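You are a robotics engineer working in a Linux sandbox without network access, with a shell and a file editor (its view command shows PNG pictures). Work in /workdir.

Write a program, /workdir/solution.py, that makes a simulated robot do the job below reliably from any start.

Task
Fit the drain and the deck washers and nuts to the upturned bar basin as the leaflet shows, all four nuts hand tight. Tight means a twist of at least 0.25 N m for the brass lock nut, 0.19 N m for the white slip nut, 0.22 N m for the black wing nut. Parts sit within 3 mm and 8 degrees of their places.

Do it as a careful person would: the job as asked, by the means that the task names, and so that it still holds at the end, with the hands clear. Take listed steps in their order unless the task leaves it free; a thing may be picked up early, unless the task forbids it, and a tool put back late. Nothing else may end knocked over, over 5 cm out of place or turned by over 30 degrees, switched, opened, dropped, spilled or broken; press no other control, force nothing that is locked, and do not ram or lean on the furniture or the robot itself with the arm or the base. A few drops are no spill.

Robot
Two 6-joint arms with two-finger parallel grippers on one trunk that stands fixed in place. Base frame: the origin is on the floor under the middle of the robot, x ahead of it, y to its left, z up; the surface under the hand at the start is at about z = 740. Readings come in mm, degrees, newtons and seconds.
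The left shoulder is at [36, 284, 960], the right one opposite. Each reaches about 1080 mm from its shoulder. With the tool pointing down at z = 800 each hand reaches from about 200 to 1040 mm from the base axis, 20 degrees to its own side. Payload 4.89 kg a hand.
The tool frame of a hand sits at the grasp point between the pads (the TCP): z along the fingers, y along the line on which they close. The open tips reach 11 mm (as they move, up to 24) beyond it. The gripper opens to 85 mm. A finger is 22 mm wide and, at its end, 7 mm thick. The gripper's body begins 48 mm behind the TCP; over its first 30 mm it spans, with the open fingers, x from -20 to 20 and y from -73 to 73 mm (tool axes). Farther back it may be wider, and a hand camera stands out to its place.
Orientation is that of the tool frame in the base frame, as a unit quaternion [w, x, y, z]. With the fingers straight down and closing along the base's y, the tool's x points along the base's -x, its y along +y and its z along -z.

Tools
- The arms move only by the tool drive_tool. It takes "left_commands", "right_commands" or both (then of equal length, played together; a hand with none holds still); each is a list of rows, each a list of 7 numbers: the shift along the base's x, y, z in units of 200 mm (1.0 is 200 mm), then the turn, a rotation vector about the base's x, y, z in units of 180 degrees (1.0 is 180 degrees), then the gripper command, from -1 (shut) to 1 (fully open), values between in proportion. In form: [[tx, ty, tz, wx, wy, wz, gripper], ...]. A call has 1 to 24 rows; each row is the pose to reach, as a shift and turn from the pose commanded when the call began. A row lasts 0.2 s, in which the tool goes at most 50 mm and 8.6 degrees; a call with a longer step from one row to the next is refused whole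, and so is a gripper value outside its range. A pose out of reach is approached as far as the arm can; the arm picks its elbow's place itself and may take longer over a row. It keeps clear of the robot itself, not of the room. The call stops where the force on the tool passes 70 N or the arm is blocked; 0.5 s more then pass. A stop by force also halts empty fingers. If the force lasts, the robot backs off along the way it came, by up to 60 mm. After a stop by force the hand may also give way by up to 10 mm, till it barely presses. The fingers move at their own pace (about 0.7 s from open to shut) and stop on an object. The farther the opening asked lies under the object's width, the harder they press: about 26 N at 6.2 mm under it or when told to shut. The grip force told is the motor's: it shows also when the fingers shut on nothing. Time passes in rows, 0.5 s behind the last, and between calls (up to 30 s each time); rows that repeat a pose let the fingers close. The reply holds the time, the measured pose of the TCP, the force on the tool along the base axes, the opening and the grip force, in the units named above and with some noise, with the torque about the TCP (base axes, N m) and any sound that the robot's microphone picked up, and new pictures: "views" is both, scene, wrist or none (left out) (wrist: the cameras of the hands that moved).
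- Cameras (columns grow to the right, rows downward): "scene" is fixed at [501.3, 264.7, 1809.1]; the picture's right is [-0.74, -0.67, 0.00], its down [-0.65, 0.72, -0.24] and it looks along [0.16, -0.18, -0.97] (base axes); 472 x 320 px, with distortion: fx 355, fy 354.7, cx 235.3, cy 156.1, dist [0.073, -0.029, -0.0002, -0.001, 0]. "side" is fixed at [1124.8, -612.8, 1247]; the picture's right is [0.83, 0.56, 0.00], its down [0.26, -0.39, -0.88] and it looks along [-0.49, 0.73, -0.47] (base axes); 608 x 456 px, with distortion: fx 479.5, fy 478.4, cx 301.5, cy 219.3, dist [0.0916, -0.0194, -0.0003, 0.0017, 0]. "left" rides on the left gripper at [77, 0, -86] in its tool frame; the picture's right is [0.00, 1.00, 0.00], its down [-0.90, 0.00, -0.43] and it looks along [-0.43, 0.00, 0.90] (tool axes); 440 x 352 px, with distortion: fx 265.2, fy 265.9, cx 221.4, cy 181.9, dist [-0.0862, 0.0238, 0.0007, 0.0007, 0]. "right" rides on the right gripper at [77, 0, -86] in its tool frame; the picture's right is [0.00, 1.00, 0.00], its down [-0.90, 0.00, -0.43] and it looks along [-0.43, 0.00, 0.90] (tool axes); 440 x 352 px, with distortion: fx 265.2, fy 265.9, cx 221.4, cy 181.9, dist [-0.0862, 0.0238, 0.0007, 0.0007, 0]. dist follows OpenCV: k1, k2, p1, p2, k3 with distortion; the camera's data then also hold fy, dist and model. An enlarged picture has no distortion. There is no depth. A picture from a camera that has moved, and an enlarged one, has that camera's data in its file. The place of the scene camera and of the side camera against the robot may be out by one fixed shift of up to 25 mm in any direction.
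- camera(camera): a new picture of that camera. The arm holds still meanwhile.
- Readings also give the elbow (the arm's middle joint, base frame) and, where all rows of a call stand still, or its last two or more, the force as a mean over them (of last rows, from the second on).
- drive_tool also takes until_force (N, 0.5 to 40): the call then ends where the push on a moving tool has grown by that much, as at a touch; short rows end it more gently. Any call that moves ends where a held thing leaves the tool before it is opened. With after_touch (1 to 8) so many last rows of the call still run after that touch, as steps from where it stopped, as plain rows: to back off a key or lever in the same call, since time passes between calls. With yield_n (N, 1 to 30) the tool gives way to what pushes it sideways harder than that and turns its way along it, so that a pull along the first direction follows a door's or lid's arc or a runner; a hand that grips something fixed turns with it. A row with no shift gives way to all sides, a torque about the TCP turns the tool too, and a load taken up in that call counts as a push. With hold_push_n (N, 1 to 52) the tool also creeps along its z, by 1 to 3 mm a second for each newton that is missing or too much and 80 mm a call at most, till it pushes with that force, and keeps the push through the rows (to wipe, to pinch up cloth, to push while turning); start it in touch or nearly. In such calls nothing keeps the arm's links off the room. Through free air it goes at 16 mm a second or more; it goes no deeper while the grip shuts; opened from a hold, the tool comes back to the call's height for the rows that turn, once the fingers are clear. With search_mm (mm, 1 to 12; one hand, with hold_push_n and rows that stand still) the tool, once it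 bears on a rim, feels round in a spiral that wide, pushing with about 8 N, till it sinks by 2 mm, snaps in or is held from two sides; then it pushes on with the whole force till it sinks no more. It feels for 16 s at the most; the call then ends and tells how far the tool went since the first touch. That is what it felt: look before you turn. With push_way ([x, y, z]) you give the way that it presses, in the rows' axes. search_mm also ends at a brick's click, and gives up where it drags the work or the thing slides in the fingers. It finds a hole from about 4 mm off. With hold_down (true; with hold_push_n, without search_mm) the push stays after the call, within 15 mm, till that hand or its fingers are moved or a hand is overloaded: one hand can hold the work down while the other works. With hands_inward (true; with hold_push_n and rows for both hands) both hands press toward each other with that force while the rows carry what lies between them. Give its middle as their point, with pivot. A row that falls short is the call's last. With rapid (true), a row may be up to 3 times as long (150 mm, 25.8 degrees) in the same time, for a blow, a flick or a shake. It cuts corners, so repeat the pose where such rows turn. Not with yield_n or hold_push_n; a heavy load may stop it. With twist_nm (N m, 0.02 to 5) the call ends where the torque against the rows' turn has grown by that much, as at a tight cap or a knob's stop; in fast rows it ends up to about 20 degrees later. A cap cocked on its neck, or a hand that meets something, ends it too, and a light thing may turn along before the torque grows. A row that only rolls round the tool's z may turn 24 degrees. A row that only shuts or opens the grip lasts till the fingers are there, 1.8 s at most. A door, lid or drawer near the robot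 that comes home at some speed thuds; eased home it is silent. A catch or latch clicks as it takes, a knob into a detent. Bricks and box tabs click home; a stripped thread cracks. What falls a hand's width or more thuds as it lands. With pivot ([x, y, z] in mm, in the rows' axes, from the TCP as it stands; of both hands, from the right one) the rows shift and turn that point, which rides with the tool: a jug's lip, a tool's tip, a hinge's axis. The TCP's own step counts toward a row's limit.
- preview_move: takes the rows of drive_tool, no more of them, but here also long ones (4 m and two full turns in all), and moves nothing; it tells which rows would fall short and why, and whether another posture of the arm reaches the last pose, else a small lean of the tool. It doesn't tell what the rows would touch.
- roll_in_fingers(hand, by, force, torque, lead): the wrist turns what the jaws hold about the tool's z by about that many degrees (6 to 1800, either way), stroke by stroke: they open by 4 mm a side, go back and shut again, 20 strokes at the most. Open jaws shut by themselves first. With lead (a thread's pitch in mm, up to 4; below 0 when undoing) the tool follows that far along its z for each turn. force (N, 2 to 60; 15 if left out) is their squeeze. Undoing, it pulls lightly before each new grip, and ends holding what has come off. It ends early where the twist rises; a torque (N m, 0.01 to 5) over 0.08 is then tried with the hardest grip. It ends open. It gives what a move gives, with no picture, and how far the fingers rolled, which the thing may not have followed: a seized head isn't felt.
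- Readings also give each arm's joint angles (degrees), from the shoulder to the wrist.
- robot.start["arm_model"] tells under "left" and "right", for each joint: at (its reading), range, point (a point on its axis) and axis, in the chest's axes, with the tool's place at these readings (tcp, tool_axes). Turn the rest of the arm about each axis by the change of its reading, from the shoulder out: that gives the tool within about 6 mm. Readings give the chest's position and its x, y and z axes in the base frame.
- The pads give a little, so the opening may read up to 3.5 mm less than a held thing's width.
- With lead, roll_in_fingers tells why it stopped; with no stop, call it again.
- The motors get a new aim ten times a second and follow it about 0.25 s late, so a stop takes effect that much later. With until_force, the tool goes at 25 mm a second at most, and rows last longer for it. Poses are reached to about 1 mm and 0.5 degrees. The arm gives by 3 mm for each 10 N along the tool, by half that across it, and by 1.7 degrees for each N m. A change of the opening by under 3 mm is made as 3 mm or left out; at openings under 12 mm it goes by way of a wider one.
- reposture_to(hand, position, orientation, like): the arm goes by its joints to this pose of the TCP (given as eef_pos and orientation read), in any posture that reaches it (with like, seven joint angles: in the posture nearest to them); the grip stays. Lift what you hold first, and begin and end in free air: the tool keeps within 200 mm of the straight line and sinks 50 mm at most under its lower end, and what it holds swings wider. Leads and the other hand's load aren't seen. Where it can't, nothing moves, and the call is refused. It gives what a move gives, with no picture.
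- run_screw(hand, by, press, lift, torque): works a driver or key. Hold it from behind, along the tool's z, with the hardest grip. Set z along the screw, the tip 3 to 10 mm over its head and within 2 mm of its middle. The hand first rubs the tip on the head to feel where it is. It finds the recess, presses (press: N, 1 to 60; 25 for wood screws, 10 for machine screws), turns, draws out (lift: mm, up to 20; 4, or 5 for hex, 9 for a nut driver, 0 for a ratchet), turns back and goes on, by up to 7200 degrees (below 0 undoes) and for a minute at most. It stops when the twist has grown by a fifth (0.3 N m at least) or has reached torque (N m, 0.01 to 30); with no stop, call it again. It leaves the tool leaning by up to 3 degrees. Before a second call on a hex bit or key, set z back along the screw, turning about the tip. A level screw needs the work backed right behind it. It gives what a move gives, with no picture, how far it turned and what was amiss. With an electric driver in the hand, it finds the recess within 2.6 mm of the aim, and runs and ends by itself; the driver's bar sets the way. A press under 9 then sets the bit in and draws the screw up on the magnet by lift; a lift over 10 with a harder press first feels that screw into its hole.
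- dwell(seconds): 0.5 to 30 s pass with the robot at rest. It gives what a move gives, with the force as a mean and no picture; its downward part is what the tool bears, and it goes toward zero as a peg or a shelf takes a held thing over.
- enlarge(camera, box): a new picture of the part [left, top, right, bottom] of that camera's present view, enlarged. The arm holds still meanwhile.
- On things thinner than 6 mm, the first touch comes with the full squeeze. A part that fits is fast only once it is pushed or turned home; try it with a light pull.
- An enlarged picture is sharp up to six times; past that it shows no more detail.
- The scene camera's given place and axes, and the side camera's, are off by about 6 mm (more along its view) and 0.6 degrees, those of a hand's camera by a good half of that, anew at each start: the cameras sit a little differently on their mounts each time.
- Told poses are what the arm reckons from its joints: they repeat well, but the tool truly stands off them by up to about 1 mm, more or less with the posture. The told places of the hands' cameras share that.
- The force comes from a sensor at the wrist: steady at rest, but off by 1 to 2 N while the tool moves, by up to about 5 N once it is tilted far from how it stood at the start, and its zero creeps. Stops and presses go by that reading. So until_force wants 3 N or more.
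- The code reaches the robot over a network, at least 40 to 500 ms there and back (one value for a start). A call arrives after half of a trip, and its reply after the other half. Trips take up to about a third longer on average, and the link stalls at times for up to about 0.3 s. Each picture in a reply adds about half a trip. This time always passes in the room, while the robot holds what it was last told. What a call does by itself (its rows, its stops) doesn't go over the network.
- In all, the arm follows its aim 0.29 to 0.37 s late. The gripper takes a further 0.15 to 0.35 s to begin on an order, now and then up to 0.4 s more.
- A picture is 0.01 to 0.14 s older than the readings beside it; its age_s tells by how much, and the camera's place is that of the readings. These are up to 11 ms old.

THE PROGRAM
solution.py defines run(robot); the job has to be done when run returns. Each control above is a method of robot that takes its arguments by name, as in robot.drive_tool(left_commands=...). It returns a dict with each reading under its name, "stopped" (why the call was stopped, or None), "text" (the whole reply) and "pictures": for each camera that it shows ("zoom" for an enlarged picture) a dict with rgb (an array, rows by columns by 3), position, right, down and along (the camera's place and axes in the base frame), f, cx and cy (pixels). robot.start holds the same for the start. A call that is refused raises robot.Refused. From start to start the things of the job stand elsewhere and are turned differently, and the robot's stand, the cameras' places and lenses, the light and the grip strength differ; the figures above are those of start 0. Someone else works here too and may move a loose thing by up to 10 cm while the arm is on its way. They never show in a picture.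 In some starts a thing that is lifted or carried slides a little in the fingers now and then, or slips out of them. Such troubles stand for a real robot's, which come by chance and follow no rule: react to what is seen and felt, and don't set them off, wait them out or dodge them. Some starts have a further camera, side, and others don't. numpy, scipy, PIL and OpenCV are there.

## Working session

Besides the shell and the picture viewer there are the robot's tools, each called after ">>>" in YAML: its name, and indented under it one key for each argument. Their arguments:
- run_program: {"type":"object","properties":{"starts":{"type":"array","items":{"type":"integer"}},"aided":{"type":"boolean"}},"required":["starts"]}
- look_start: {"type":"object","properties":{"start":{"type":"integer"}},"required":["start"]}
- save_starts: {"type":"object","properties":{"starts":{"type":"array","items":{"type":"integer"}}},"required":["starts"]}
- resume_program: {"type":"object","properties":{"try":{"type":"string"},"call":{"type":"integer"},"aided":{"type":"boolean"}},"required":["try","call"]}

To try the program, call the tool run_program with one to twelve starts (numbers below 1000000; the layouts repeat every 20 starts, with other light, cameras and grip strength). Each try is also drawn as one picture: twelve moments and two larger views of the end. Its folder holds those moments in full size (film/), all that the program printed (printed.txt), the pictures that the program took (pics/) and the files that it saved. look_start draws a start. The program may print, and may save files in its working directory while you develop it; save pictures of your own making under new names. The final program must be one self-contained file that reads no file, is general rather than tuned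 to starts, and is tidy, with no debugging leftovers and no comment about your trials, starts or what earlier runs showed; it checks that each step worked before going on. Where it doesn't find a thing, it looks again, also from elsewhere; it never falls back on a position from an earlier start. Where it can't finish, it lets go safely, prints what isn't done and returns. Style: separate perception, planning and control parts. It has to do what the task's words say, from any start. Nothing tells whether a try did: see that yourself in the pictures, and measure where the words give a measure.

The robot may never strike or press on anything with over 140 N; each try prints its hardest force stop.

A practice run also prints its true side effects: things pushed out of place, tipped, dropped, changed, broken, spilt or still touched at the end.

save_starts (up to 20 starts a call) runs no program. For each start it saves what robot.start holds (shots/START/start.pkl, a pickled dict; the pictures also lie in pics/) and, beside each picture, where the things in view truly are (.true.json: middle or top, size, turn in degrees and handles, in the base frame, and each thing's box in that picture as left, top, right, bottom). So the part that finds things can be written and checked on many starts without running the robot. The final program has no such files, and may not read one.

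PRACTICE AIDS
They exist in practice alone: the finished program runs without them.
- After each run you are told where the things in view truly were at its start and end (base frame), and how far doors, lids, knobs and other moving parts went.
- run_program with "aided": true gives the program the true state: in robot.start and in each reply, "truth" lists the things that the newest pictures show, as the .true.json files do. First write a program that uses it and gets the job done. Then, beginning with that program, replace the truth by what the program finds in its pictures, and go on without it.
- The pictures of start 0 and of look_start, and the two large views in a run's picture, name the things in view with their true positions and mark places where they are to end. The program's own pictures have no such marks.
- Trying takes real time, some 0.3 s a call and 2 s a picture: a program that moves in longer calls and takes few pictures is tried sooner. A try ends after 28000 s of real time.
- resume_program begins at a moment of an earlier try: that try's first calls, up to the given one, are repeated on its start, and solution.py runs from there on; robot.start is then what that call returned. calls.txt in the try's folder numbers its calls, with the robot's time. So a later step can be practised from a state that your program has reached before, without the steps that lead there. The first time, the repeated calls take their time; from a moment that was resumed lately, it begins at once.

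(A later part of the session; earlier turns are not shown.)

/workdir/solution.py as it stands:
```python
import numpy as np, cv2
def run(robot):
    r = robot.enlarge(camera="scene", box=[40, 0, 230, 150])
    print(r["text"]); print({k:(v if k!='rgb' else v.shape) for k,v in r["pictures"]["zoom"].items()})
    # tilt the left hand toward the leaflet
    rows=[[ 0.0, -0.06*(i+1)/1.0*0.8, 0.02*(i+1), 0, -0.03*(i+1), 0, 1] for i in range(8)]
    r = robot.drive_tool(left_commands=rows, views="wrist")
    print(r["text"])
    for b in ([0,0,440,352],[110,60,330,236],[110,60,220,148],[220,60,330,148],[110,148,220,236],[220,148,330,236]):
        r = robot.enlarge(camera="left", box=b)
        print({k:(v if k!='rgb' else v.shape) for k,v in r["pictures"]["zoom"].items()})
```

>>> run_program:
  starts: [0]

```text
start 0: the program ran to its end; ended at 5 s after 8 calls; force stops 0; side effects: none; picture: runs/002_start0/film.png
truly, at the start (base frame, mm): upturned bar basin middle [651.0, 76.0, 822.0], turned 91.0 degrees; black drain gasket middle [600.0, 360.0, 754.0], turned -90.0 degrees; red friction ring middle [679.0, 363.0, 753.0], turned -90.0 degrees; white tailpiece washer middle [701.0, 280.0, 746.0], turned 177.0 degrees; chrome tailpiece middle [871.0, 110.0, 790.0], turned 54.0 degrees; steel deck washer middle [608.0, -130.0, 753.0], turned -90.0 degrees; steel deck washer middle [670.0, -132.0, 753.0], turned -86.0 degrees; brass lock nut middle [938.0, 401.0, 746.0], turned 95.0 degrees; white slip nut middle [759.0, -194.0, 748.0], turned -61.0 degrees; black wing nut middle [615.0, 460.0, 758.0], turned 126.0 degrees; black wing nut middle [848.0, -280.0, 758.0], turned -3.0 degrees
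truly, at the end (base frame, mm): upturned bar basin middle [651.0, 76.0, 822.0], turned 91.0 degrees; black drain gasket middle [600.0, 360.0, 754.0], turned -90.0 degrees; red friction ring middle [679.0, 363.0, 753.0], turned -90.0 degrees; white tailpiece washer middle [701.0, 280.0, 746.0], turned 177.0 degrees; chrome tailpiece middle [871.0, 110.0, 790.0], turned 54.0 degrees; steel deck washer middle [608.0, -130.0, 753.0], turned -90.0 degrees; steel deck washer middle [670.0, -132.0, 753.0], turned -86.0 degrees; brass lock nut middle [938.0, 401.0, 746.0], turned 95.0 degrees; white slip nut middle [759.0, -194.0, 748.0], turned -61.0 degrees; black wing nut middle [615.0, 460.0, 758.0], turned 126.0 degrees; black wing nut middle [848.0, -280.0, 758.0], turned -3.0 degrees
]), 'down': array([-0.6524,  0.7179, -0.243 ]), 'along': array([ 0.1634, -0.1798, -0.97  ]), 'f': 763.7, 'cx': 447.3, 'cy': 331.6, 'age_s': 0.046, 'rgb': (319, 472, 3)}
time_s: 2.7
left_eef_pos: [560.7, 117.1, 1116.2]
left_orientation: [0.368, -0.001, 0.93, -0.001]
left_wrist_force: [-0.2, 0.4, 0.7]
left_torque: [-0.06, 0.05, -0.07]
left_finger_gap: 85.1
left_grasp_force: 0.0
left_joint angles: [24.9, -0.5, 0.0, 114.2, 154.1, 106.7, 18.8]
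left_elbow: [53.0, 414.9, 1385.0]
right_eef_pos: [558.3, -202.1, 1136.5]
right_orientation: [0.0, 0.0, 1.0, 0.0]
right_wrist_force: [0.1, -0.1, 0.0]
right_torque: [0.03, 0.01, 0.0]
right_finger_gap: 85.1
right_grasp_force: 0.1
right_joint angles: [9.4, 4.8, 0.0, 85.9, 90.7, 90.0, 9.4]
right_elbow: [94.0, -407.0, 1383.9]
left joints allow a turn about the tool's z of: [190.0, -150.0]
chest position: [-0.1, -0.0, 960.0]
chest axes: [[1.0, 0.0, 0.0], [0.0, 1.0, 0.0], [0.0, 0.0, 1.0]]
{'position': array([ 445.8,  117. , 1127.4]), 'right': array([-0.0019,  1.    , -0.0037]), 'down': array([0.3635, 0.0042, 0.9316]), 'along': array([ 9.316e-01,  5.000e-04, -3.635e-01]), 'f': 245.3, 'cx': 222.0, 'cy': 181.7, 'age_s': 0.04, 'rgb': (351, 440, 3)}
{'position': array([ 445.8,  117. , 1127.4]), 'right': array([-0.0017,  1.    , -0.0037]), 'down': array([0.364 , 0.0041, 0.9314]), 'along': array([ 9.314e-01,  3.000e-04, -3.640e-01]), 'f': 513.5, 'cx': 223.0, 'cy': 243.8, 'age_s': 0.031, 'rgb': (351, 440, 3)}
{'position': array([ 445.8,  117. , 1127.4]), 'right': array([-0.0017,  1.    , -0.0037]), 'down': array([0.3641, 0.0041, 0.9313]), 'along': array([ 9.313e-01,  3.000e-04, -3.642e-01]), 'f': 1011.7, 'cx': 442.4, 'cy': 479.7, 'age_s': 0.045, 'rgb': (351, 440, 3)}
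{'position': array([ 445.8,  117. , 1127.4]), 'right': array([-0.0017,  1.    , -0.0037]), 'down': array([0.3642, 0.0041, 0.9313]), 'along': array([ 9.313e-01,  3.000e-04, -3.642e-01]), 'f': 1014.7, 'cx': 8.4, 'cy': 480.1, 'age_s': 0.023, 'rgb': (351, 440, 3)}
{'position': array([ 445.8,  117. , 1127.4]), 'right': array([-0.0017,  1.    , -0.0037]), 'down': array([0.3641, 0.0041, 0.9313]), 'along': array([ 9.313e-01,  3.000e-04, -3.641e-01]), 'f': 1040.2, 'cx': 445.4, 'cy': 135.0, 'age_s': 0.044, 'rgb': (351, 440, 3)}
{'position': array([ 445.8,  117. , 1127.4]), 'right': array([-0.0017,  1.    , -0.0037]), 'down': array([0.3642, 0.0041, 0.9313]), 'along': array([ 9.313e-01,  3.000e-04, -3.642e-01]), 'f': 1043.4, 'cx': 5.6, 'cy': 135.1, 'age_s': 0.034, 'rgb': (351, 440, 3)}
```

```bash
cd /workdir; ls -R runs/002_start0; cat runs/002_start0/calls.txt; python3 -c "
import cv2,glob,numpy as np
f=sorted(glob.glob('runs/002_start0/pics/*.png')); print(f)
ims=[cv2.resize(cv2.imread(x),(660,528)) for x in f if 'zoom' in x]
ims=[ims[0]]+[i[::-1,::-1] for i in ims[1:]]
ims+= [ims[0]*0]*(9-len(ims))
cv2.imwrite('tmp/a.png',np.vstack([np.hstack(ims[r*3:r*3+3]) for r in range(3)]))
"
```

```text
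runs/002_start0:
calls.txt
film
film.png
pics
printed.txt
solution.py

runs/002_start0/film:
00_0s.png
01_0s.png
02_0s.png
03_0s.png
04_0s.png
05_0s.png
06_5s.png
07_5s.png
08_5s.png
09_5s.png
10_5s.png
11_5s.png

runs/002_start0/pics:
000_left.json
000_left.png
000_right.json
000_right.png
000_scene.json
000_scene.png
000_side.json
000_side.png
001_zoom.json
001_zoom.png
002_left.json
002_left.png
003_zoom.json
003_zoom.png
004_zoom.json
004_zoom.png
005_zoom.json
005_zoom.png
006_zoom.json
006_zoom.png
007_zoom.json
007_zoom.png
008_zoom.json
008_zoom.png
1 0.1 s enlarge
2 2.7 s drive_tool
3 3.0 s enlarge
4 3.3 s enlarge
5 3.5 s enlarge
6 3.9 s enlarge
7 4.2 s enlarge
8 4.5 s enlarge
['runs/002_start0/pics/000_left.png', 'runs/002_start0/pics/000_right.png', 'runs/002_start0/pics/000_scene.png', 'runs/002_start0/pics/000_side.png', 'runs/002_start0/pics/001_zoom.png', 'runs/002_start0/pics/002_left.png', 'runs/002_start0/pics/003_zoom.png', 'runs/002_start0/pics/004_zoom.png', 'runs/002_start0/pics/005_zoom.png', 'runs/002_start0/pics/006_zoom.png', 'runs/002_start0/pics/007_zoom.png', 'runs/002_start0/pics/008_zoom.png']
```

View /workdir/tmp/a.png

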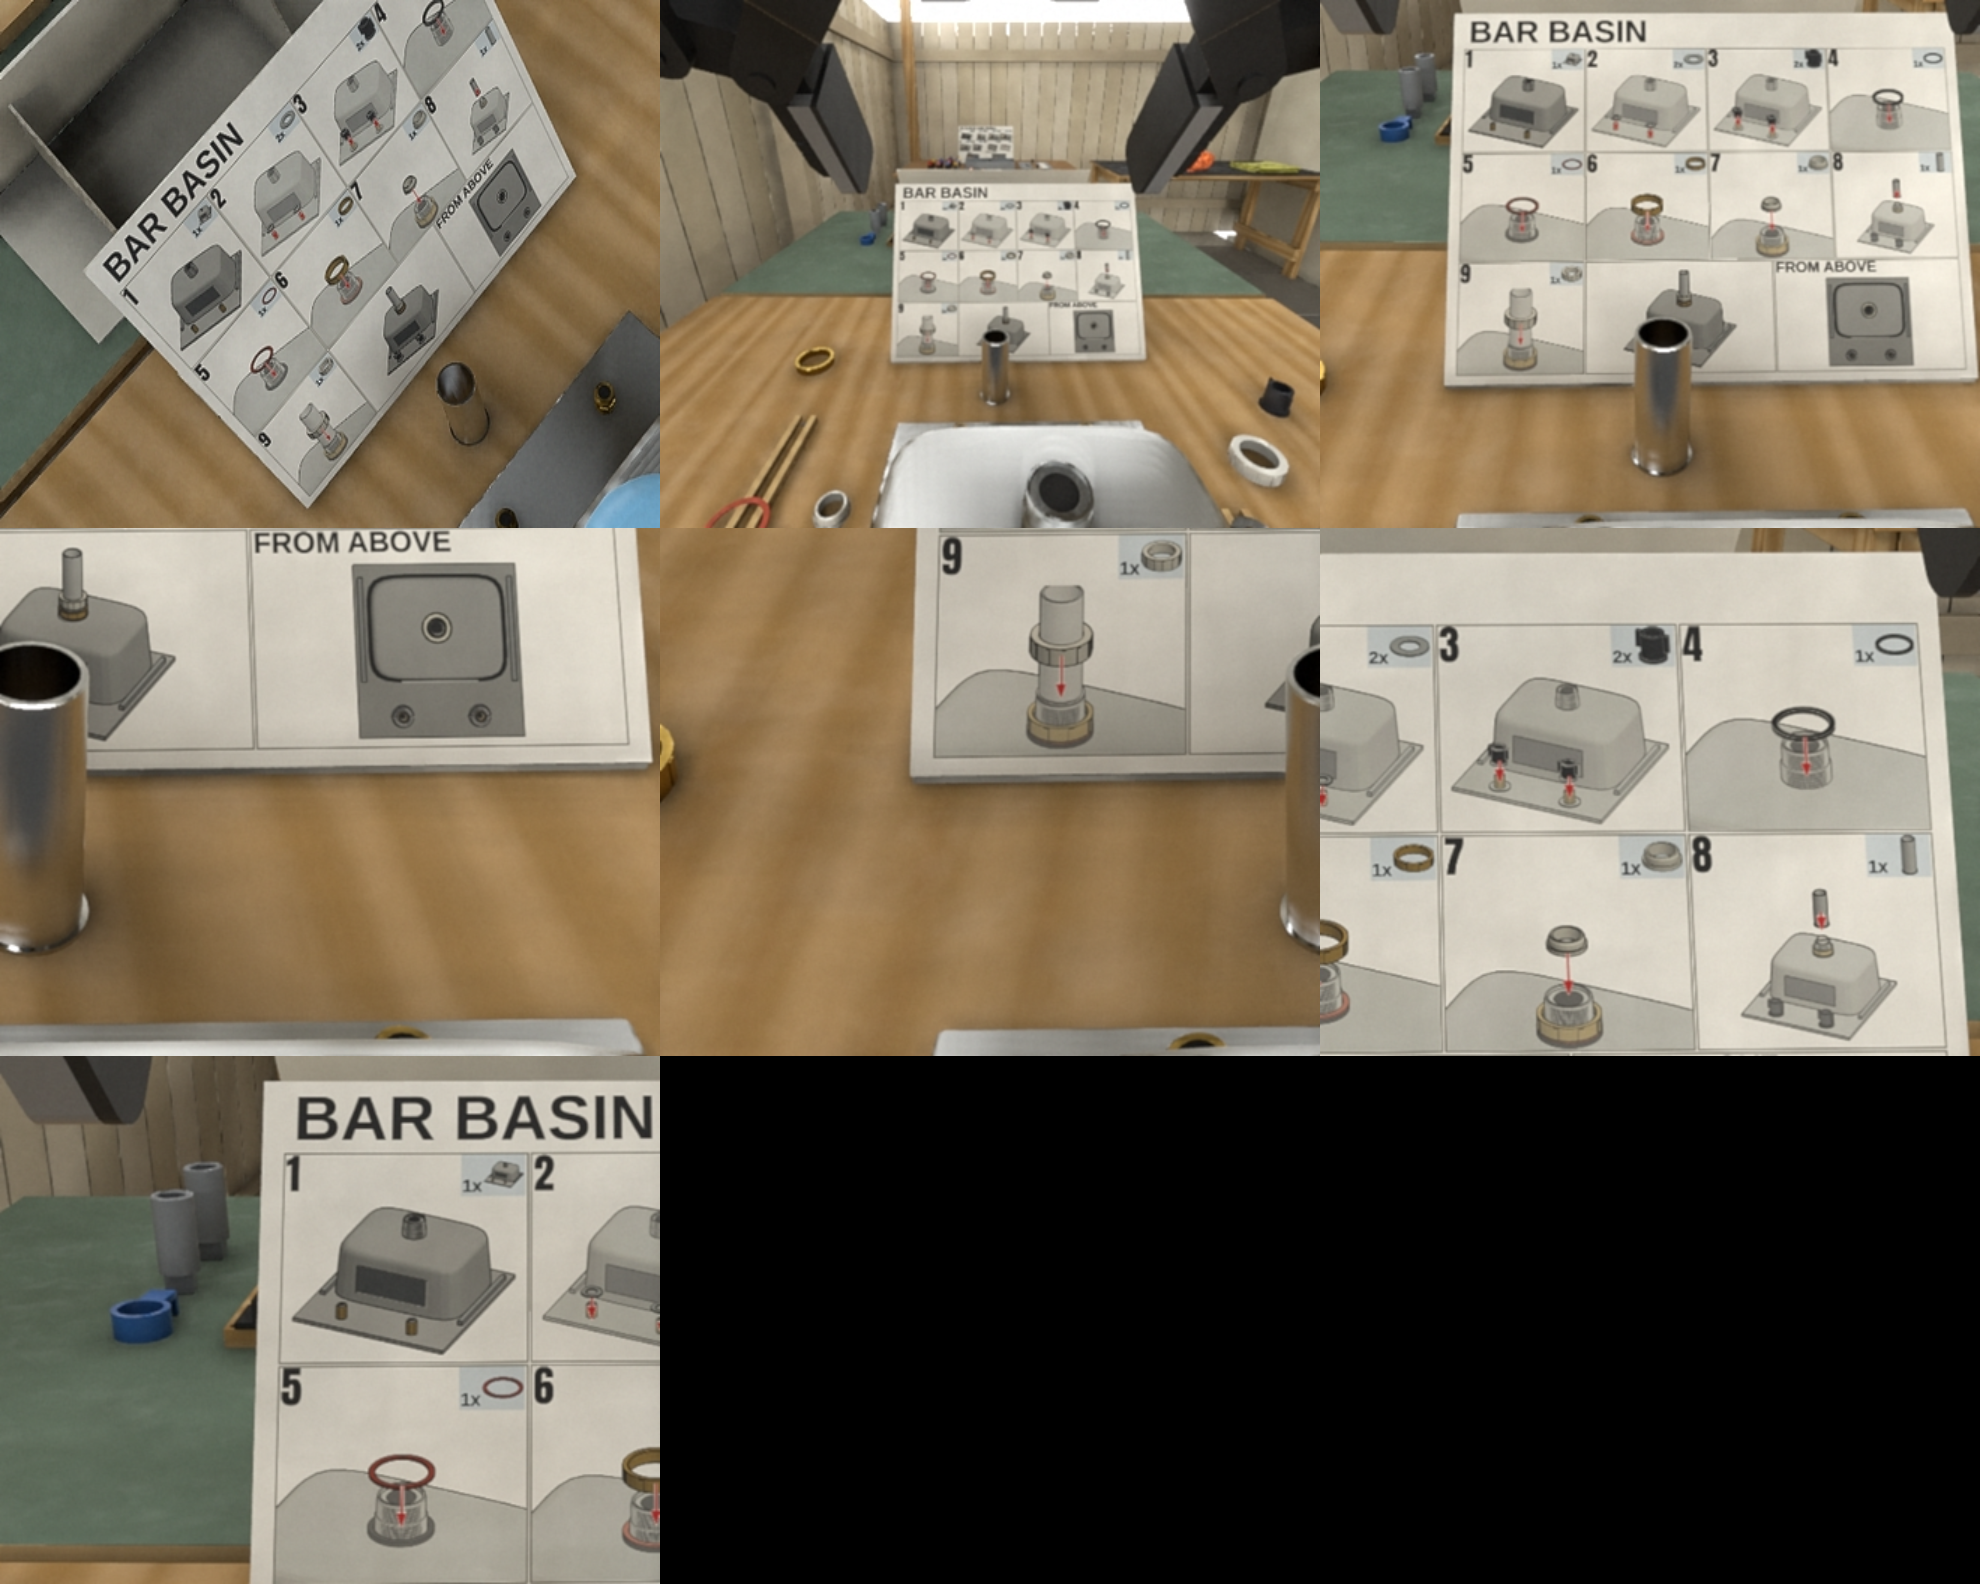

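```bash
cd /workdir; cat > dev/base.py <<'E'
import numpy as np, cv2, pickle, time
from scipy.spatial.transform import Rotation as Rot
DOWN=np.diag([-1.,1.,-1.])
def Rz(d): return Rot.from_euler('z',d,degrees=True).as_matrix()
def ori(yaw=0,pitch=0): return Rz(yaw)@Rot.from_euler('y',-pitch,degrees=True).as_matrix()@DOWN
def qR(q): return Rot.from_quat([q[1],q[2],q[3],q[0]]).as_matrix()
class Arm:
    def __init__(s,robot,side):
        s.robot=robot; s.side=side; s.grip=1.0; s.take(robot.start)
        s.grip=min(1,s.gap/42.5-1)
    def take(s,r):
        s.r=r; s.p=np.array(r[s.side+'_eef_pos'],float); s.R=qR(r[s.side+'_orientation'])
        s.F=np.array(r[s.side+'_wrist_force']); s.T=np.array(r[s.side+'_torque']); s.gap=r[s.side+'_finger_gap']; s.gf=r[s.side+'_grasp_force']; s.q=np.array(r[s.side+'_joint angles'])
        return r
    def drive(s,rows,**k):
        return s.take(s.robot.drive_tool(**{s.side+'_commands':[list(map(float,x)) for x in rows]},**k))
    def move(s,p=None,R=None,step=40,astep=8,hold=0,**k):
        p=s.p.copy() if p is None else np.array(p,float); R=s.R.copy() if R is None else R
        while True:
            d=p-s.p; w=Rot.from_matrix(R@s.R.T).as_rotvec(degrees=True)
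            n=int(max(1,np.ceil(np.linalg.norm(d)/step),np.ceil(np.linalg.norm(w)/astep)))
            m=min(n,24-hold)
            rows=[[*(d*(i+1)/n/200),*(w*(i+1)/n/180),s.grip] for i in range(m)]
            r=s.drive(rows+[rows[-1]]*hold,**k)
            if m==n or r['stopped']: return r
    def jaws(s,w,**k):
        s.grip=float(np.clip(w/42.5-1,-1,1)); return s.drive([[0,0,0,0,0,0,s.grip]],**k)
    def show(s,tag=''):
        print(tag,s.side,'t',s.r['time_s'],'p',s.p,'F',s.F,'T',s.T,'gap',s.gap,s.gf,'q',s.q,'stop',s.r['stopped'])
    def cam_pose(s,target,dist,yaw,pitch):
        R=ori(yaw,pitch); al=R@np.array([-.43,0,.903])
        return np.array(target)-dist*al-R@np.array([77,0,-86.]),R
    def zoom(s,target,size,pic=None):
        c=s.p+s.R@np.array([77,0,-86.]); v=s.R.T@(np.array(target)-c)
        z=v@np.array([-.43,0,.903]); u=221.4+265*v[1]/z; w=181.9+265*(v@np.array([-.903,0,-.43]))/z
        h=max(265*size/z/2,30)
        b=[int(max(0,u-h*1.25)),int(max(0,w-h)),int(min(440,u+h*1.25)),int(min(352,w+h))]
        return s.robot.enlarge(camera=s.side,box=b)['pictures']['zoom']
E
cat > dev/e1.py <<'E'
def run(robot):
    L=Arm(robot,'left'); Rr=Arm(robot,'right')
    print(robot.start['truth'][:2])
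    pics={}
    def view(a,name,t,size,dist,yaw,pitch):
        p,R=a.cam_pose(t,dist,yaw,pitch)
        a.move([a.p[0],a.p[1],max(a.p[2],980)])
        a.move([p[0],p[1],max(p[2],980)],R); a.move(p,R); a.show(name); print('   err',a.p-p)
        pics[name]=a.zoom(t,size)
    view(L,'gask',[600,360,754],90,220,0,-25)
    view(L,'red',[679,363,753],90,220,0,-25)
    view(L,'tpw',[701,280,746],55,220,0,-25)
    view(L,'tpw_s',[701,280,746],55,260,-60,30)
    view(L,'lock',[938,401,746],80,220,0,-25)
    view(L,'lock_s',[938,401,746],80,260,0,35)
    view(L,'wing',[615,460,758],65,220,0,-25)
    view(L,'wing_s',[615,460,758],65,260,0,30)
    view(L,'gask_s',[600,360,754],90,260,-20,30)
    L.move([600,450,1050],ori())
    view(Rr,'dw',[608,-130,753],65,220,0,-25)
    view(Rr,'dw_s',[608,-130,753],65,260,20,30)
    view(Rr,'slip',[759,-194,748],75,220,0,-25)
    view(Rr,'slip_s',[759,-194,748],75,260,20,30)
    view(Rr,'drain',[611,76,900],75,220,0,-25)
    view(Rr,'drain_s',[611,76,890],75,220,60,60)
    view(Rr,'tp',[871,110,830],75,220,0,-25)
    view(Rr,'tp_s',[871,110,790],130,350,80,45)
    view(Rr,'shank_s',[770,0,755],70,280,90,40)
    view(Rr,'basin_s',[700,0,800],300,400,90,50)
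    view(Rr,'basin_t',[651,76,800],400,450,0,-25)
    pickle.dump(pics,open('pics.pkl','wb'))
E
cat dev/base.py dev/e1.py > solution.py
```

```text
(no output)
```

>>> run_program:
  starts: [0]
  aided: true

```text
start 0: the program ran to its end; ended at 115 s after 81 calls; force stops 0; side effects: none; picture: runs/003_start0/film.png
truly, at the start (base frame, mm): upturned bar basin middle [651.0, 76.0, 822.0], turned 91.0 degrees; black drain gasket middle [600.0, 360.0, 754.0], turned -90.0 degrees; red friction ring middle [679.0, 363.0, 753.0], turned -90.0 degrees; white tailpiece washer middle [701.0, 280.0, 746.0], turned 177.0 degrees; chrome tailpiece middle [871.0, 110.0, 790.0], turned 54.0 degrees; steel deck washer middle [608.0, -130.0, 753.0], turned -90.0 degrees; steel deck washer middle [670.0, -132.0, 753.0], turned -86.0 degrees; brass lock nut middle [938.0, 401.0, 746.0], turned 95.0 degrees; white slip nut middle [759.0, -194.0, 748.0], turned -61.0 degrees; black wing nut middle [615.0, 460.0, 758.0], turned 126.0 degrees; black wing nut middle [848.0, -280.0, 758.0], turned -3.0 degrees
truly, at the end (base frame, mm): upturned bar basin middle [651.0, 76.0, 822.0], turned 91.0 degrees; black drain gasket middle [600.0, 360.0, 754.0], turned -90.0 degrees; red friction ring middle [679.0, 363.0, 753.0], turned -90.0 degrees; white tailpiece washer middle [701.0, 280.0, 746.0], turned 177.0 degrees; chrome tailpiece middle [871.0, 110.0, 790.0], turned 54.0 degrees; steel deck washer middle [608.0, -130.0, 753.0], turned -90.0 degrees; steel deck washer middle [670.0, -132.0, 753.0], turned -86.0 degrees; brass lock nut middle [938.0, 401.0, 746.0], turned 95.0 degrees; white slip nut middle [759.0, -194.0, 748.0], turned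 -61.0 degrees; black wing nut middle [615.0, 460.0, 758.0], turned 126.0 degrees; black wing nut middle [848.0, -280.0, 758.0], turned -3.0 degrees
8] F [-0.1  0.2  1.1] T [-0.03  0.07 -0.02] gap 85.1 0.1 q [-30.6   4.6   0.  147.9 178.7  75.2 -27.2] stop None
   err [ 0.22768405 -0.3         0.35274042]
gask_s left t 50.2 p [502.1 395.9 865.1] F [0.  0.  1.1] T [ 0.    0.08 -0.03] gap 85.1 0.0 q [-27.1   3.2   0.  149.  174.   68.6 -42.8] stop None
   err [ 0.32389337  0.14942652 -0.34725958]
dw right t 57.0 p [ 639.9 -130.   862.3] F [ 0.7  0.2 -0.1] T [0.  0.1 0. ] gap 85.1 0.1 q [12.6 41.3  0.  72.2 88.7 84.8 11.5] stop None
   err [ 0.23884368  0.         -0.24271669]
dw_s right t 62.6 p [ 509.8 -165.9  863.7] F [-0.2 -0.7  0.2] T [ 0.07 -0.05  0.05] gap 85.1 0.0 q [ 12.7  14.5   0.  137.8 181.9  86.5  -6.1] stop None
   err [ 0.02389337 -0.14942652 -0.74725958]
slip right t 69.1 p [ 790.2 -194.1  857.8] F [0.8 0.  0. ] T [ 0.03  0.11 -0.01] gap 85.1 0.0 q [ 6.3 61.2  0.  35.5 71.7 87.5  5.5] stop None
   err [-0.46115632 -0.1         0.25728331]
slip_s right t 75.2 p [ 660.7 -229.6  858.7] F [-0.2 -0.2  0.4] T [ 0.   -0.03  0.02] gap 85.1 0.1 q [  1.6  25.4   0.  120.1 174.   80.5 -16.2] stop None
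   err [-0.07610663  0.15057348 -0.74725958]
drain right t 80.8 p [ 642.4   75.5 1009.6] F [ 0.8  0.  -0.4] T [ 0.02  0.15 -0.01] gap 85.1 0.1 q [26.8 57.4  0.  21.2 56.  79.  24.8] stop None
   err [-0.26115632 -0.5         0.05728331]
drain_s right t 86.8 p [558.1 -16.4 931.6] F [-0.1 -0.8  1. ] T [-0.02  0.07  0.03] gap 85.1 0.1 q [ 12.1  28.6   0.  126.9 204.7  50.  -29.1] stop None
   err [ 0.283211   -0.28397645  0.51204711]
tp right t 92.3 p [802.9  73.4 978.6] F [ 0.  -0.1 -0.3] T [ 0.04 -0.02 -0.01] gap 85.1 0.0 q [22.3 70.9  0.   1.6 72.2 80.4  6.3] stop None
   err [-99.76115632 -36.6         39.05728331]
tp_s right t 98.3 p [ 833.8 -101.1  900.2] F [ 0.6 -0.6  1.1] T [0.   0.09 0.05] gap 85.1 0.0 q [  1.2  47.1   0.   73.  130.6  45.8 -74.6] stop None
   err [ 0.07223789  0.28136515 -0.49756659]
shank_s right t 102.8 p [ 769.8 -140.6  855.2] F [ 0.6 -0.9  1.6] T [0.01 0.06 0.05] gap 85.1 0.1 q [ -0.8  43.    0.   82.7 125.1  50.2 -91.1] stop None
   err [-0.2        -0.11098637  0.29012737]
basin_s right t 107.8 p [ 699.9 -272.2  904.4] F [ 0.7 -0.6  1.1] T [-0.01  0.09  0.05] gap 85.1 0.1 q [ -15.5   30.9    0.    96.   109.1   42.1 -113.2] stop None
   err [-0.1        -0.31974633  0.27907191]
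basin_t right t 114.2 p [ 682.2   26.2 1115.8] F [ 0.4 -0.4 -0.1] T [ 0.08  0.05 -0.03] gap 85.1 0.0 q [22.3 58.9  0.   1.8 46.6 79.7  8.7] stop None
   err [  1.39909704 -49.8        -23.77072707]
```

```bash
cd /workdir; ls runs/003_start0; head -c 1500 runs/003_start0/printed.txt; cat > dev/sheet.py <<'E'
import cv2,numpy as np
def sheet(ims,cols,path='tmp/a.png',labels=None,size=None):
    size=size or (ims[0].shape[1],ims[0].shape[0])
    ims=[cv2.resize(i,size) for i in ims]
    if labels:
        for i,l in zip(ims,labels): cv2.putText(i,str(l),(4,16),0,0.5,(0,255,255),1,cv2.LINE_AA)
    ims+=[ims[0]*0]*((-len(ims))%cols)
    cv2.imwrite(path,np.vstack([np.hstack(ims[r:r+cols]) for r in range(0,len(ims),cols)]))
E
python3 -c "
import sys; sys.path.insert(0,'dev')
from sheet import *
import pickle
P=pickle.load(open('runs/003_start0/pics.pkl','rb'))
sheet([np.ascontiguousarray(p['rgb'][:,:,::-1]) for p in P.values()],4,labels=list(P),size=(440,352))
"
```

```text
calls.txt
film
film.png
pics
pics.pkl
printed.txt
solution.py
[{'name': 'upturned bar basin', 'centre': [651.0, 76.0, 822.0], 'size': [320.0, 330.0, 164.0], 'yaw': 91.0, 'tilt': 0, 'foot_top_z': [740.0, 904.0]}, {'name': 'black drain gasket', 'centre': [600.0, 360.0, 754.0], 'size': [58.0, 58.0, 4.0], 'yaw': -90.0, 'tilt': 0, 'foot_top_z': [752.0, 756.0]}]
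gask left t 5.1 p [632.2 359.8 862.7] F [ 0.1  0.5 -0.3] T [-0.05  0.03  0.04] gap 85.1 0.0 q [-6.3 33.   0.  86.4 94.6 92.8 -5.5] stop None
   err [ 0.53884368 -0.2        -0.84271669]
red left t 9.6 p [711.2 363.  862.3] F [-0.2  0.4 -0.7] T [-0.03  0.    0.05] gap 85.1 0.1 q [-5.9 43.1  0.  68.8 86.8 92.4 -5.3] stop None
   err [ 0.53884368  0.         -0.24271669]
tpw left t 14.6 p [732.9 279.8 855.5] F [ 0.2  0.6 -0.4] T [-0.06  0.03  0.07] gap 85.1 0.1 q [ 0.5 47.8  0.  61.2 84.  89.9  0.7] stop None
   err [ 0.23884368 -0.2        -0.04271669]
tpw_s left t 21.0 p [648.4 370.4 857.2] F [-0.8  0.1  0.3] T [ 0.   -0.08  0.01] gap 85.1 0.0 q [-20.7  21.9   0.  117.3 144.4  60.2 -79.3] stop None
   err [-0.33615797 -0.12362979 -0.24725958]
lock left t 26.6 p [886.1 393.  976.4] F [ 0.2  0.  -0.3] T [0.   0.04 0.01] gap 85.1 0.1 q [ -7.7  69.7   0.    1.3  58.6  89.2 -23.3] stop None
   err [-83.56115632  -8.         120.85728331]
lock_s left t 34.0 p [823.4 400.8 848.3] F [-0.4  0.1  0.6] T [-0.04  0.01 -0.02] gap 85.1 0.1 q [-10.5  39.8   0.   99.5 174.   84.1  -8.7] stop None
   err [-0.75680666 -0.2         0.38701884]
wing left t 40.0 p [646.7 460.  866.8] F [ 0.   0.5 -0.4] T [
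```

View /workdir/tmp/a.png

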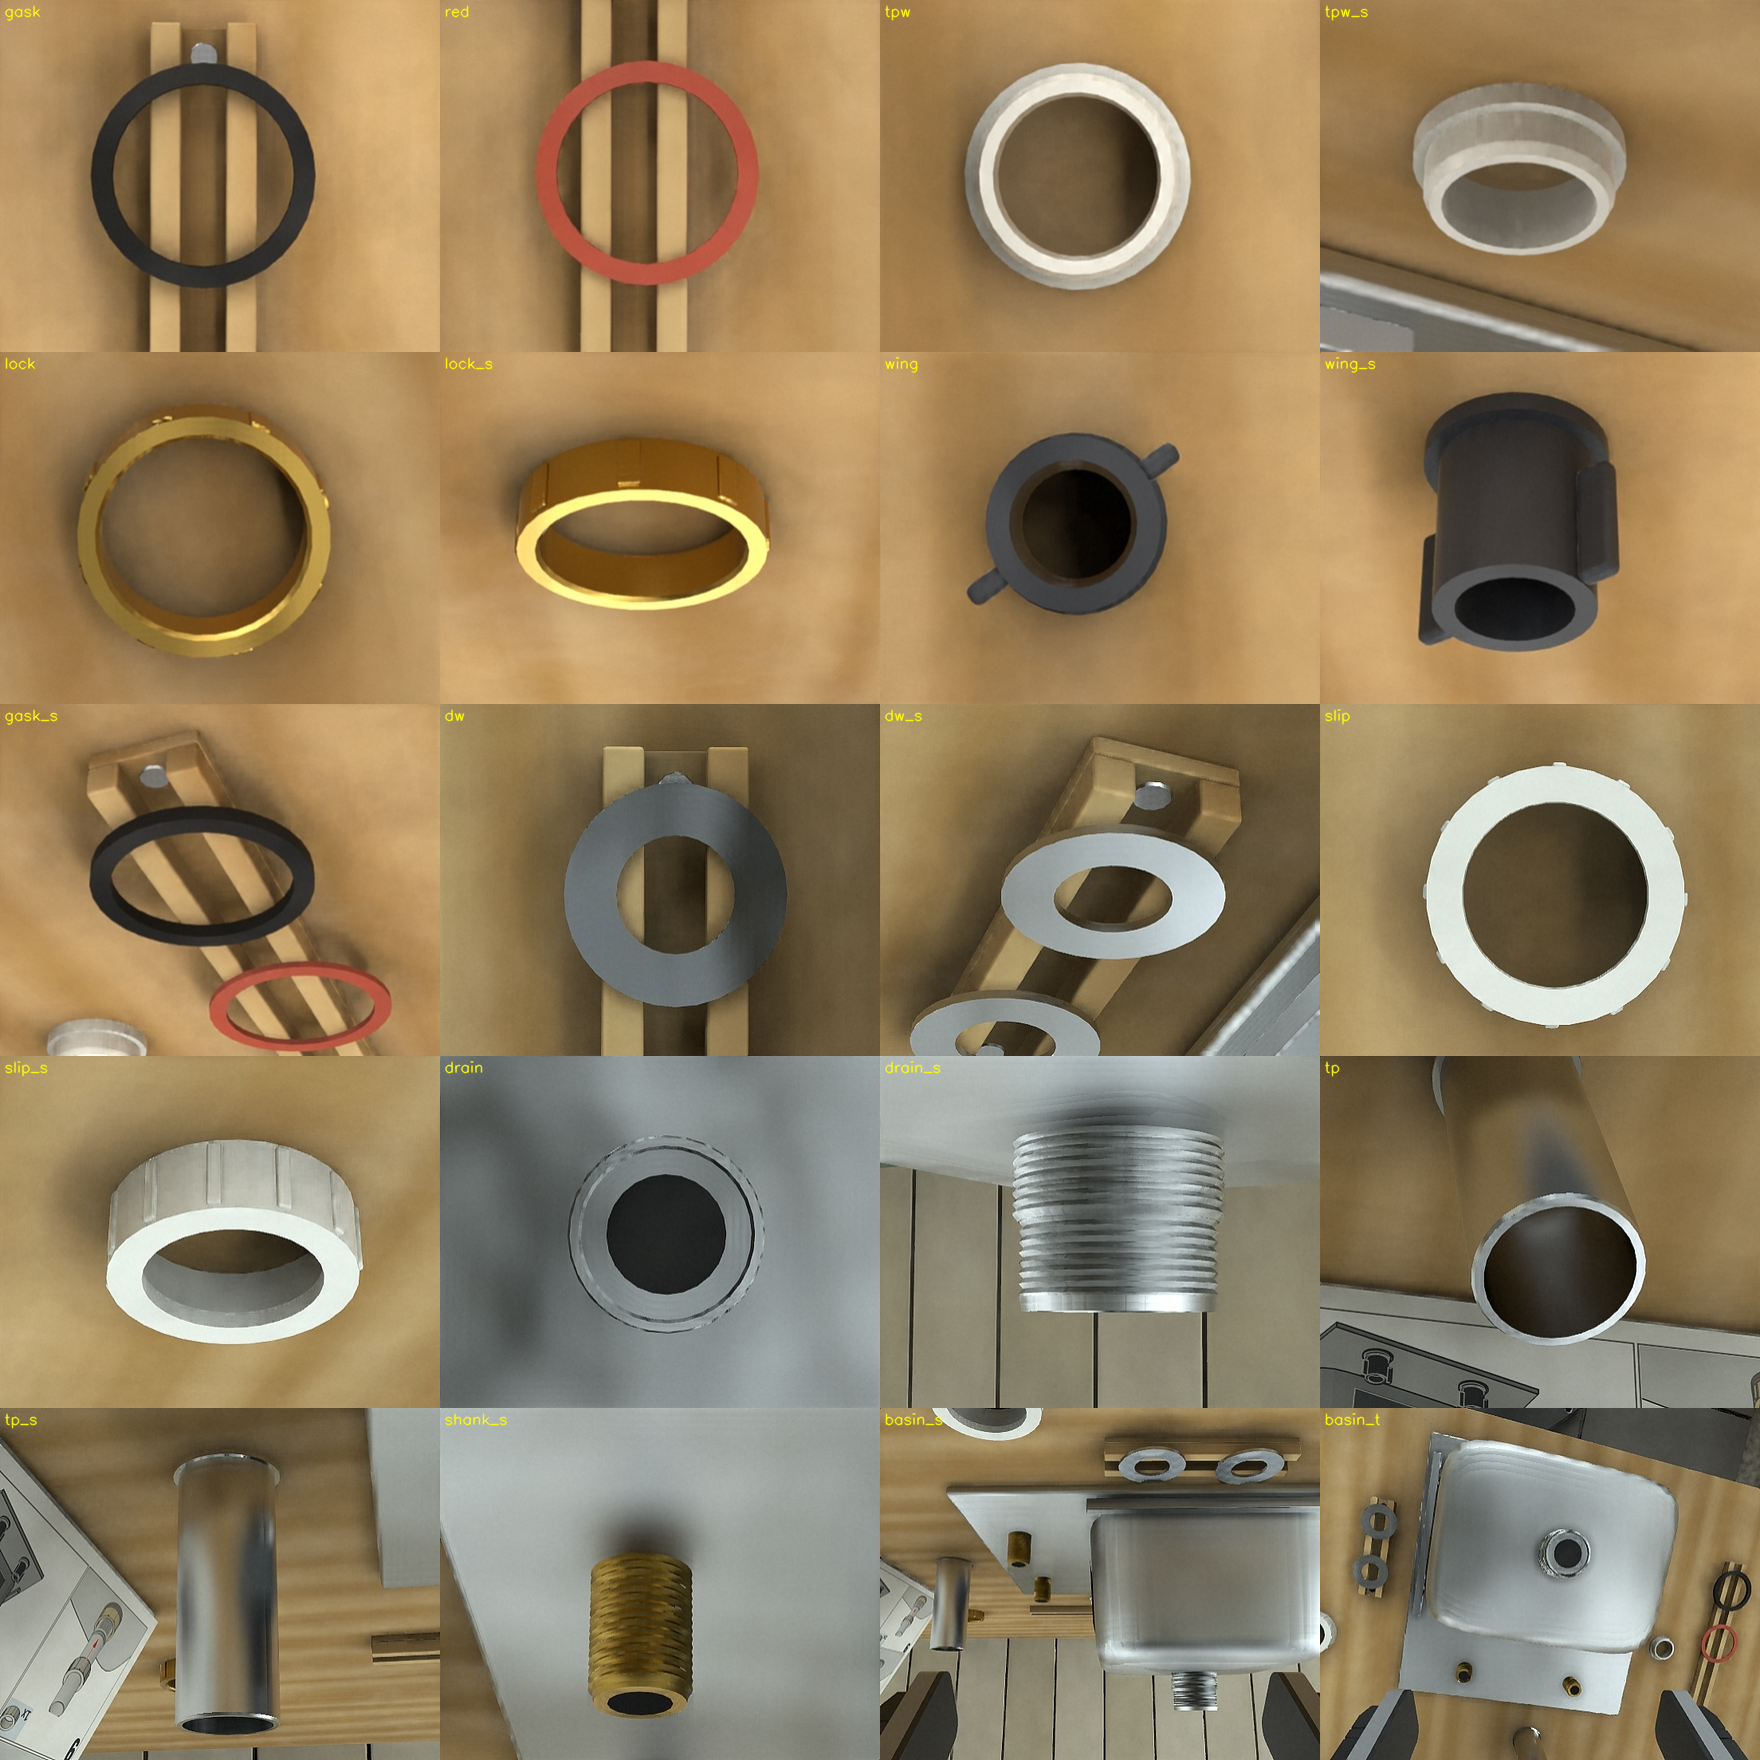

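```bash
cd /workdir; cat > dev/kin0.py <<'E'
import numpy as np, pickle, json, sys
sys.path.insert(0,'dev')
from base import *
class Kin:
    def __init__(s,start,side):
        m=start['arm_model'][side]; s.idx=[0,1,3,4,5,6]
        s.at=np.array(m['at'])[s.idx]; s.rng=np.array(m['range'])[s.idx]
        o=np.array(start['chest position'])
        s.pt=np.array(m['point'])[s.idx]+o; s.ax=np.array(m['axis'])[s.idx]; s.tcp=np.array(m['tcp'])+o; s.R0=np.array(m['tool_axes']).T
    def fk(s,q):
        R=np.eye(3); t=np.zeros(3); P=[];A=[]
        for i in range(6):
            P.append(R@s.pt[i]+t); A.append(R@s.ax[i])
            Ri=cv2.Rodrigues(s.ax[i]*np.radians(q[i]-s.at[i]))[0]
            t=t+R@(s.pt[i]-Ri@s.pt[i]); R=R@Ri
        return R@s.tcp+t,R@s.R0,np.array(P),np.array(A)
    def ik(s,p,R,q):
        q=np.array(q,float)
        for it in range(60):
            pp,RR,P,A=s.fk(q)
            e=np.r_[p-pp,300*cv2.Rodrigues(R@RR.T)[0].ravel()]
            if np.linalg.norm(e)<0.3: break
            J=np.vstack([np.cross(A,pp-P).T,300*A.T])
            dq=np.degrees(np.linalg.solve(J.T@J+100*np.eye(6),J.T@e)); dq*=min(1,20/np.abs(dq).max())
            q=np.clip(q+dq,s.rng[:,0],s.rng[:,1])
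        return q,np.linalg.norm(e)
def truth(i):
    T={}
    for c in ['scene','left','right','side']:
        for t in json.load(open(f'shots/{i}/pics/000_{c}.true.json'))['things']: T[(t['name'],tuple(t['centre']))]=t
    return list(T.values())
if __name__=='__main__':
    s=pickle.load(open('shots/0/start.pkl','rb'))
    K={a:Kin(s,a) for a in ('left','right')}
    print(K['right'].fk([12.1,28.6,126.9,204.7,50.,-29.1])[0],'vs 558.1 -16.4 931.6')
    print(K['left'].fk([-10.5,39.8,99.5,174.,84.1,-8.7])[0],'vs 823.4 400.8 848.3')
    for i in range(20):
        T=truth(i); B=T[0]; assert 'basin' in B['name']
        y=B['yaw']; u=Rz(y)@[0,-1,0]; v=Rz(y)@[1,0,0]; c=np.array(B['centre'])*[1,1,0]
        d=c-45*u; sh=[c+120*u+k*78*v for k in (-1,1)]
        def el(a,p,z,pitch=0,yaw=0):
            q,e=K[a].ik(np.array([p[0],p[1],z]),ori(yaw,pitch),K[a].at); return f'{q[2]:3.0f}' if e<1 else f'X{e:2.0f}'
        o=f'{i:2d} drain {d[:2].round()} L z930 {el("left",d,930)} R z1030 {el("right",d,1030)} R1050 {el("right",d,1050)} R1050p15 {el("right",d,1050,15,20)} L1050 {el("left",d,1050)}| shanks L '+' '.join(el('left',x,830) for x in sh)+' R '+' '.join(el('right',x,830) for x in sh)+' | '
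        for t in T[1:]:
            a='left' if t['centre'][1]>c[1] else 'right'
            r=el(a,t['centre'],t['foot_top_z'][1]+30)
            if r[0]=='X' or int(r)<30: o+=f" {t['name'].split()[-2]}:{a[0]}{r}"
        print(o)
E
python3 dev/kin0.py
cat > dev/e2.py <<'E'
def run(robot):
    L=Arm(robot,'left'); Rr=Arm(robot,'right')
    pics=[]
    def view(a,name,t,size,dist,yaw,pitch,safe=900):
        p,R=a.cam_pose(t,dist,yaw,pitch)
        if a.p[2]<safe: a.move([a.p[0],a.p[1],safe])
        if p[2]<safe: a.move([p[0],p[1],safe],R)
        a.move(p,R,hold=2); print(name,'err',a.p-p)
        pics.append((a.side,name,t,a.zoom(t,size),a.p,a.R,a.q))
    V=[(200,0,0),(200,-80,0),(200,80,0),(240,0,22),(200,0,-25)]
    for name,t,size in [('gask',[600,360,756],80),('red',[698,358,754],80),('tpw',[518,303,752],55),('wing',[620,507,776],70),('lock',[779,513,753],80)]:
        for v in V: view(L,name,t,size,*v,safe=830)
    L.move([600,400,1000],ori())
    for v in V: view(L,'drain',[775,88,902],70,*v,safe=950)
    L.move([500,400,1050],ori())
    for name,t,size in [('dw',[676,-130,754],65),('slip',[633,-337,757],80),('tp',[610,-204,840],65),('drain',[775,88,902],70),('shank0',[605,22,775],45),('shank1',[616,177,775],45)]:
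        for v in V[:4 if name!='slip' else 5]: view(Rr,name,t,size,v[0]+(60 if 'shank' in name or name=='dw' else 0),*v[1:],safe=940)
    view(Rr,'side_drain',[775,88,885],70,260,60,62,safe=940)
    view(Rr,'side_basin',[640,60,810],220,420,90,58,safe=940)
    view(Rr,'top_basin',[660,90,800],300,330,0,-10,safe=940)
    Rr.move([520,-150,1000],ori())
    L.move([520,250,1000],ori(-90,60))
    for g in (85,50,30):
        Rr.jaws(g); pics.append(('left','gripper',None,L.zoom(Rr.p+[0,0,70],260),L.p,L.R,(Rr.p,Rr.R)))
    Rr.move(None,ori(90))
    for g in (85,55,30):
        Rr.jaws(g); pics.append(('left','gripper',None,L.zoom(Rr.p+[0,0,70],260),L.p,L.R,(Rr.p,Rr.R)))
    pickle.dump(pics,open('pics.pkl','wb'))
E
cat dev/base.py dev/e2.py > solution.py
```

```text
[558.19090394 -16.96272098 930.86895749] vs 558.1 -16.4 931.6
[823.3591208  399.83490734 848.30142819] vs 823.4 400.8 848.3
 0 drain [606.  75.] L z930  91 R z1030  63 R1050  60 R1050p15  76 L1050  80| shanks L  55  74 R  55  13 | 
 1 drain [775.  88.] L z930  60 R z1030 X121 R1050 X163 R1050p15  39 L1050  45| shanks L 104  91 R  58  86 | 
 2 drain [856. -80.] L z930 X316 R z1030 X 7 R1050 X97 R1050p15  44 L1050 X954| shanks L  73  47 R  73  89 | 
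 3 drain [673.  90.] L z930  81 R z1030  45 R1050  42 R1050p15  63 L1050  69| shanks L  37  63 R  17 X422 | 
 4 drain [819.  76.] L z930  46 R z1030 X352 R1050 X923 R1050p15  26 L1050  26| shanks L  95  74 R  63  81 | 
 5 drain [833. -62.] L z930 X126 R z1030  20 R1050  12 R1050p15  49 L1050 X938| shanks L  80  56 R  75  92 | 
 6 drain [718. -65.] L z930  51 R z1030  60 R1050  57 R1050p15  75 L1050  34| shanks L  99  79 R  92 111 | 
 7 drain [740. 160.] L z930  74 R z1030 X241 R1050 X309 R1050p15  31 L1050  62| shanks L 114 102 R  52  82 |  slip:r 24
 8 drain [664. 155.] L z930  88 R z1030  31 R1050  26 R1050p15  53 L1050  77| shanks L  50  67 R X63 X877 | 
 9 drain [685.  45.] L z930  74 R z1030  51 R1050  48 R1050p15  68 L1050  62| shanks L  82 109 R X94  57 | 
10 drain [743.  81.] L z930  66 R z1030  24 R1050  17 R1050p15  50 L1050  53| shanks L 108  89 R  74  93 | 
11 drain [851.  84.] L z930  35 R z1030 X943 R1050 X954 R1050p15 X103 L1050 X33| shanks L  91  73 R  49  74 | 
12 drain [750. 137.] L z930  70 R z1030 X168 R1050 X253 R1050p15  35 L1050  58| shanks L 111  98 R  56  84 | 
13 drain [698.  96.] L z930  77 R z1030  37 R1050  33 R1050p15  57 L1050  65| shanks L 116 101 R  74  97 | 
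14 drain [850. -64.] L z930 X184 R z1030 X18 R1050 X104 R1050p15  44 L1050 X951| shanks L  77  56 R  68  89 | 
15 drain [725. 102.] L z930  72 R z1030  25 R1050  19 R1050p15  50 L1050  60| shanks L 113  98 R  68  92 | 
16 drain [784.  27.] L z930  49 R z1030  21 R1050  14 R1050p15  49 L1050  32| shanks L  46  86 R X881  17 |  lock:l 12
17 drain [719.  46.] L z930  68 R z1030  42 R1050  39 R1050p15  61 L1050  55| shanks L 109  90 R  81 100 | 
18 drain [752.  78.] L z930  64 R z1030  20 R1050  12 R1050p15  48 L1050  50| shanks L  57  93 R X885 X86 | 
19 drain [787. 107.] L z930  59 R z1030 X271 R1050 X360 R1050p15  30 L1050  44| shanks L 103  85 R  61  83 | 
```

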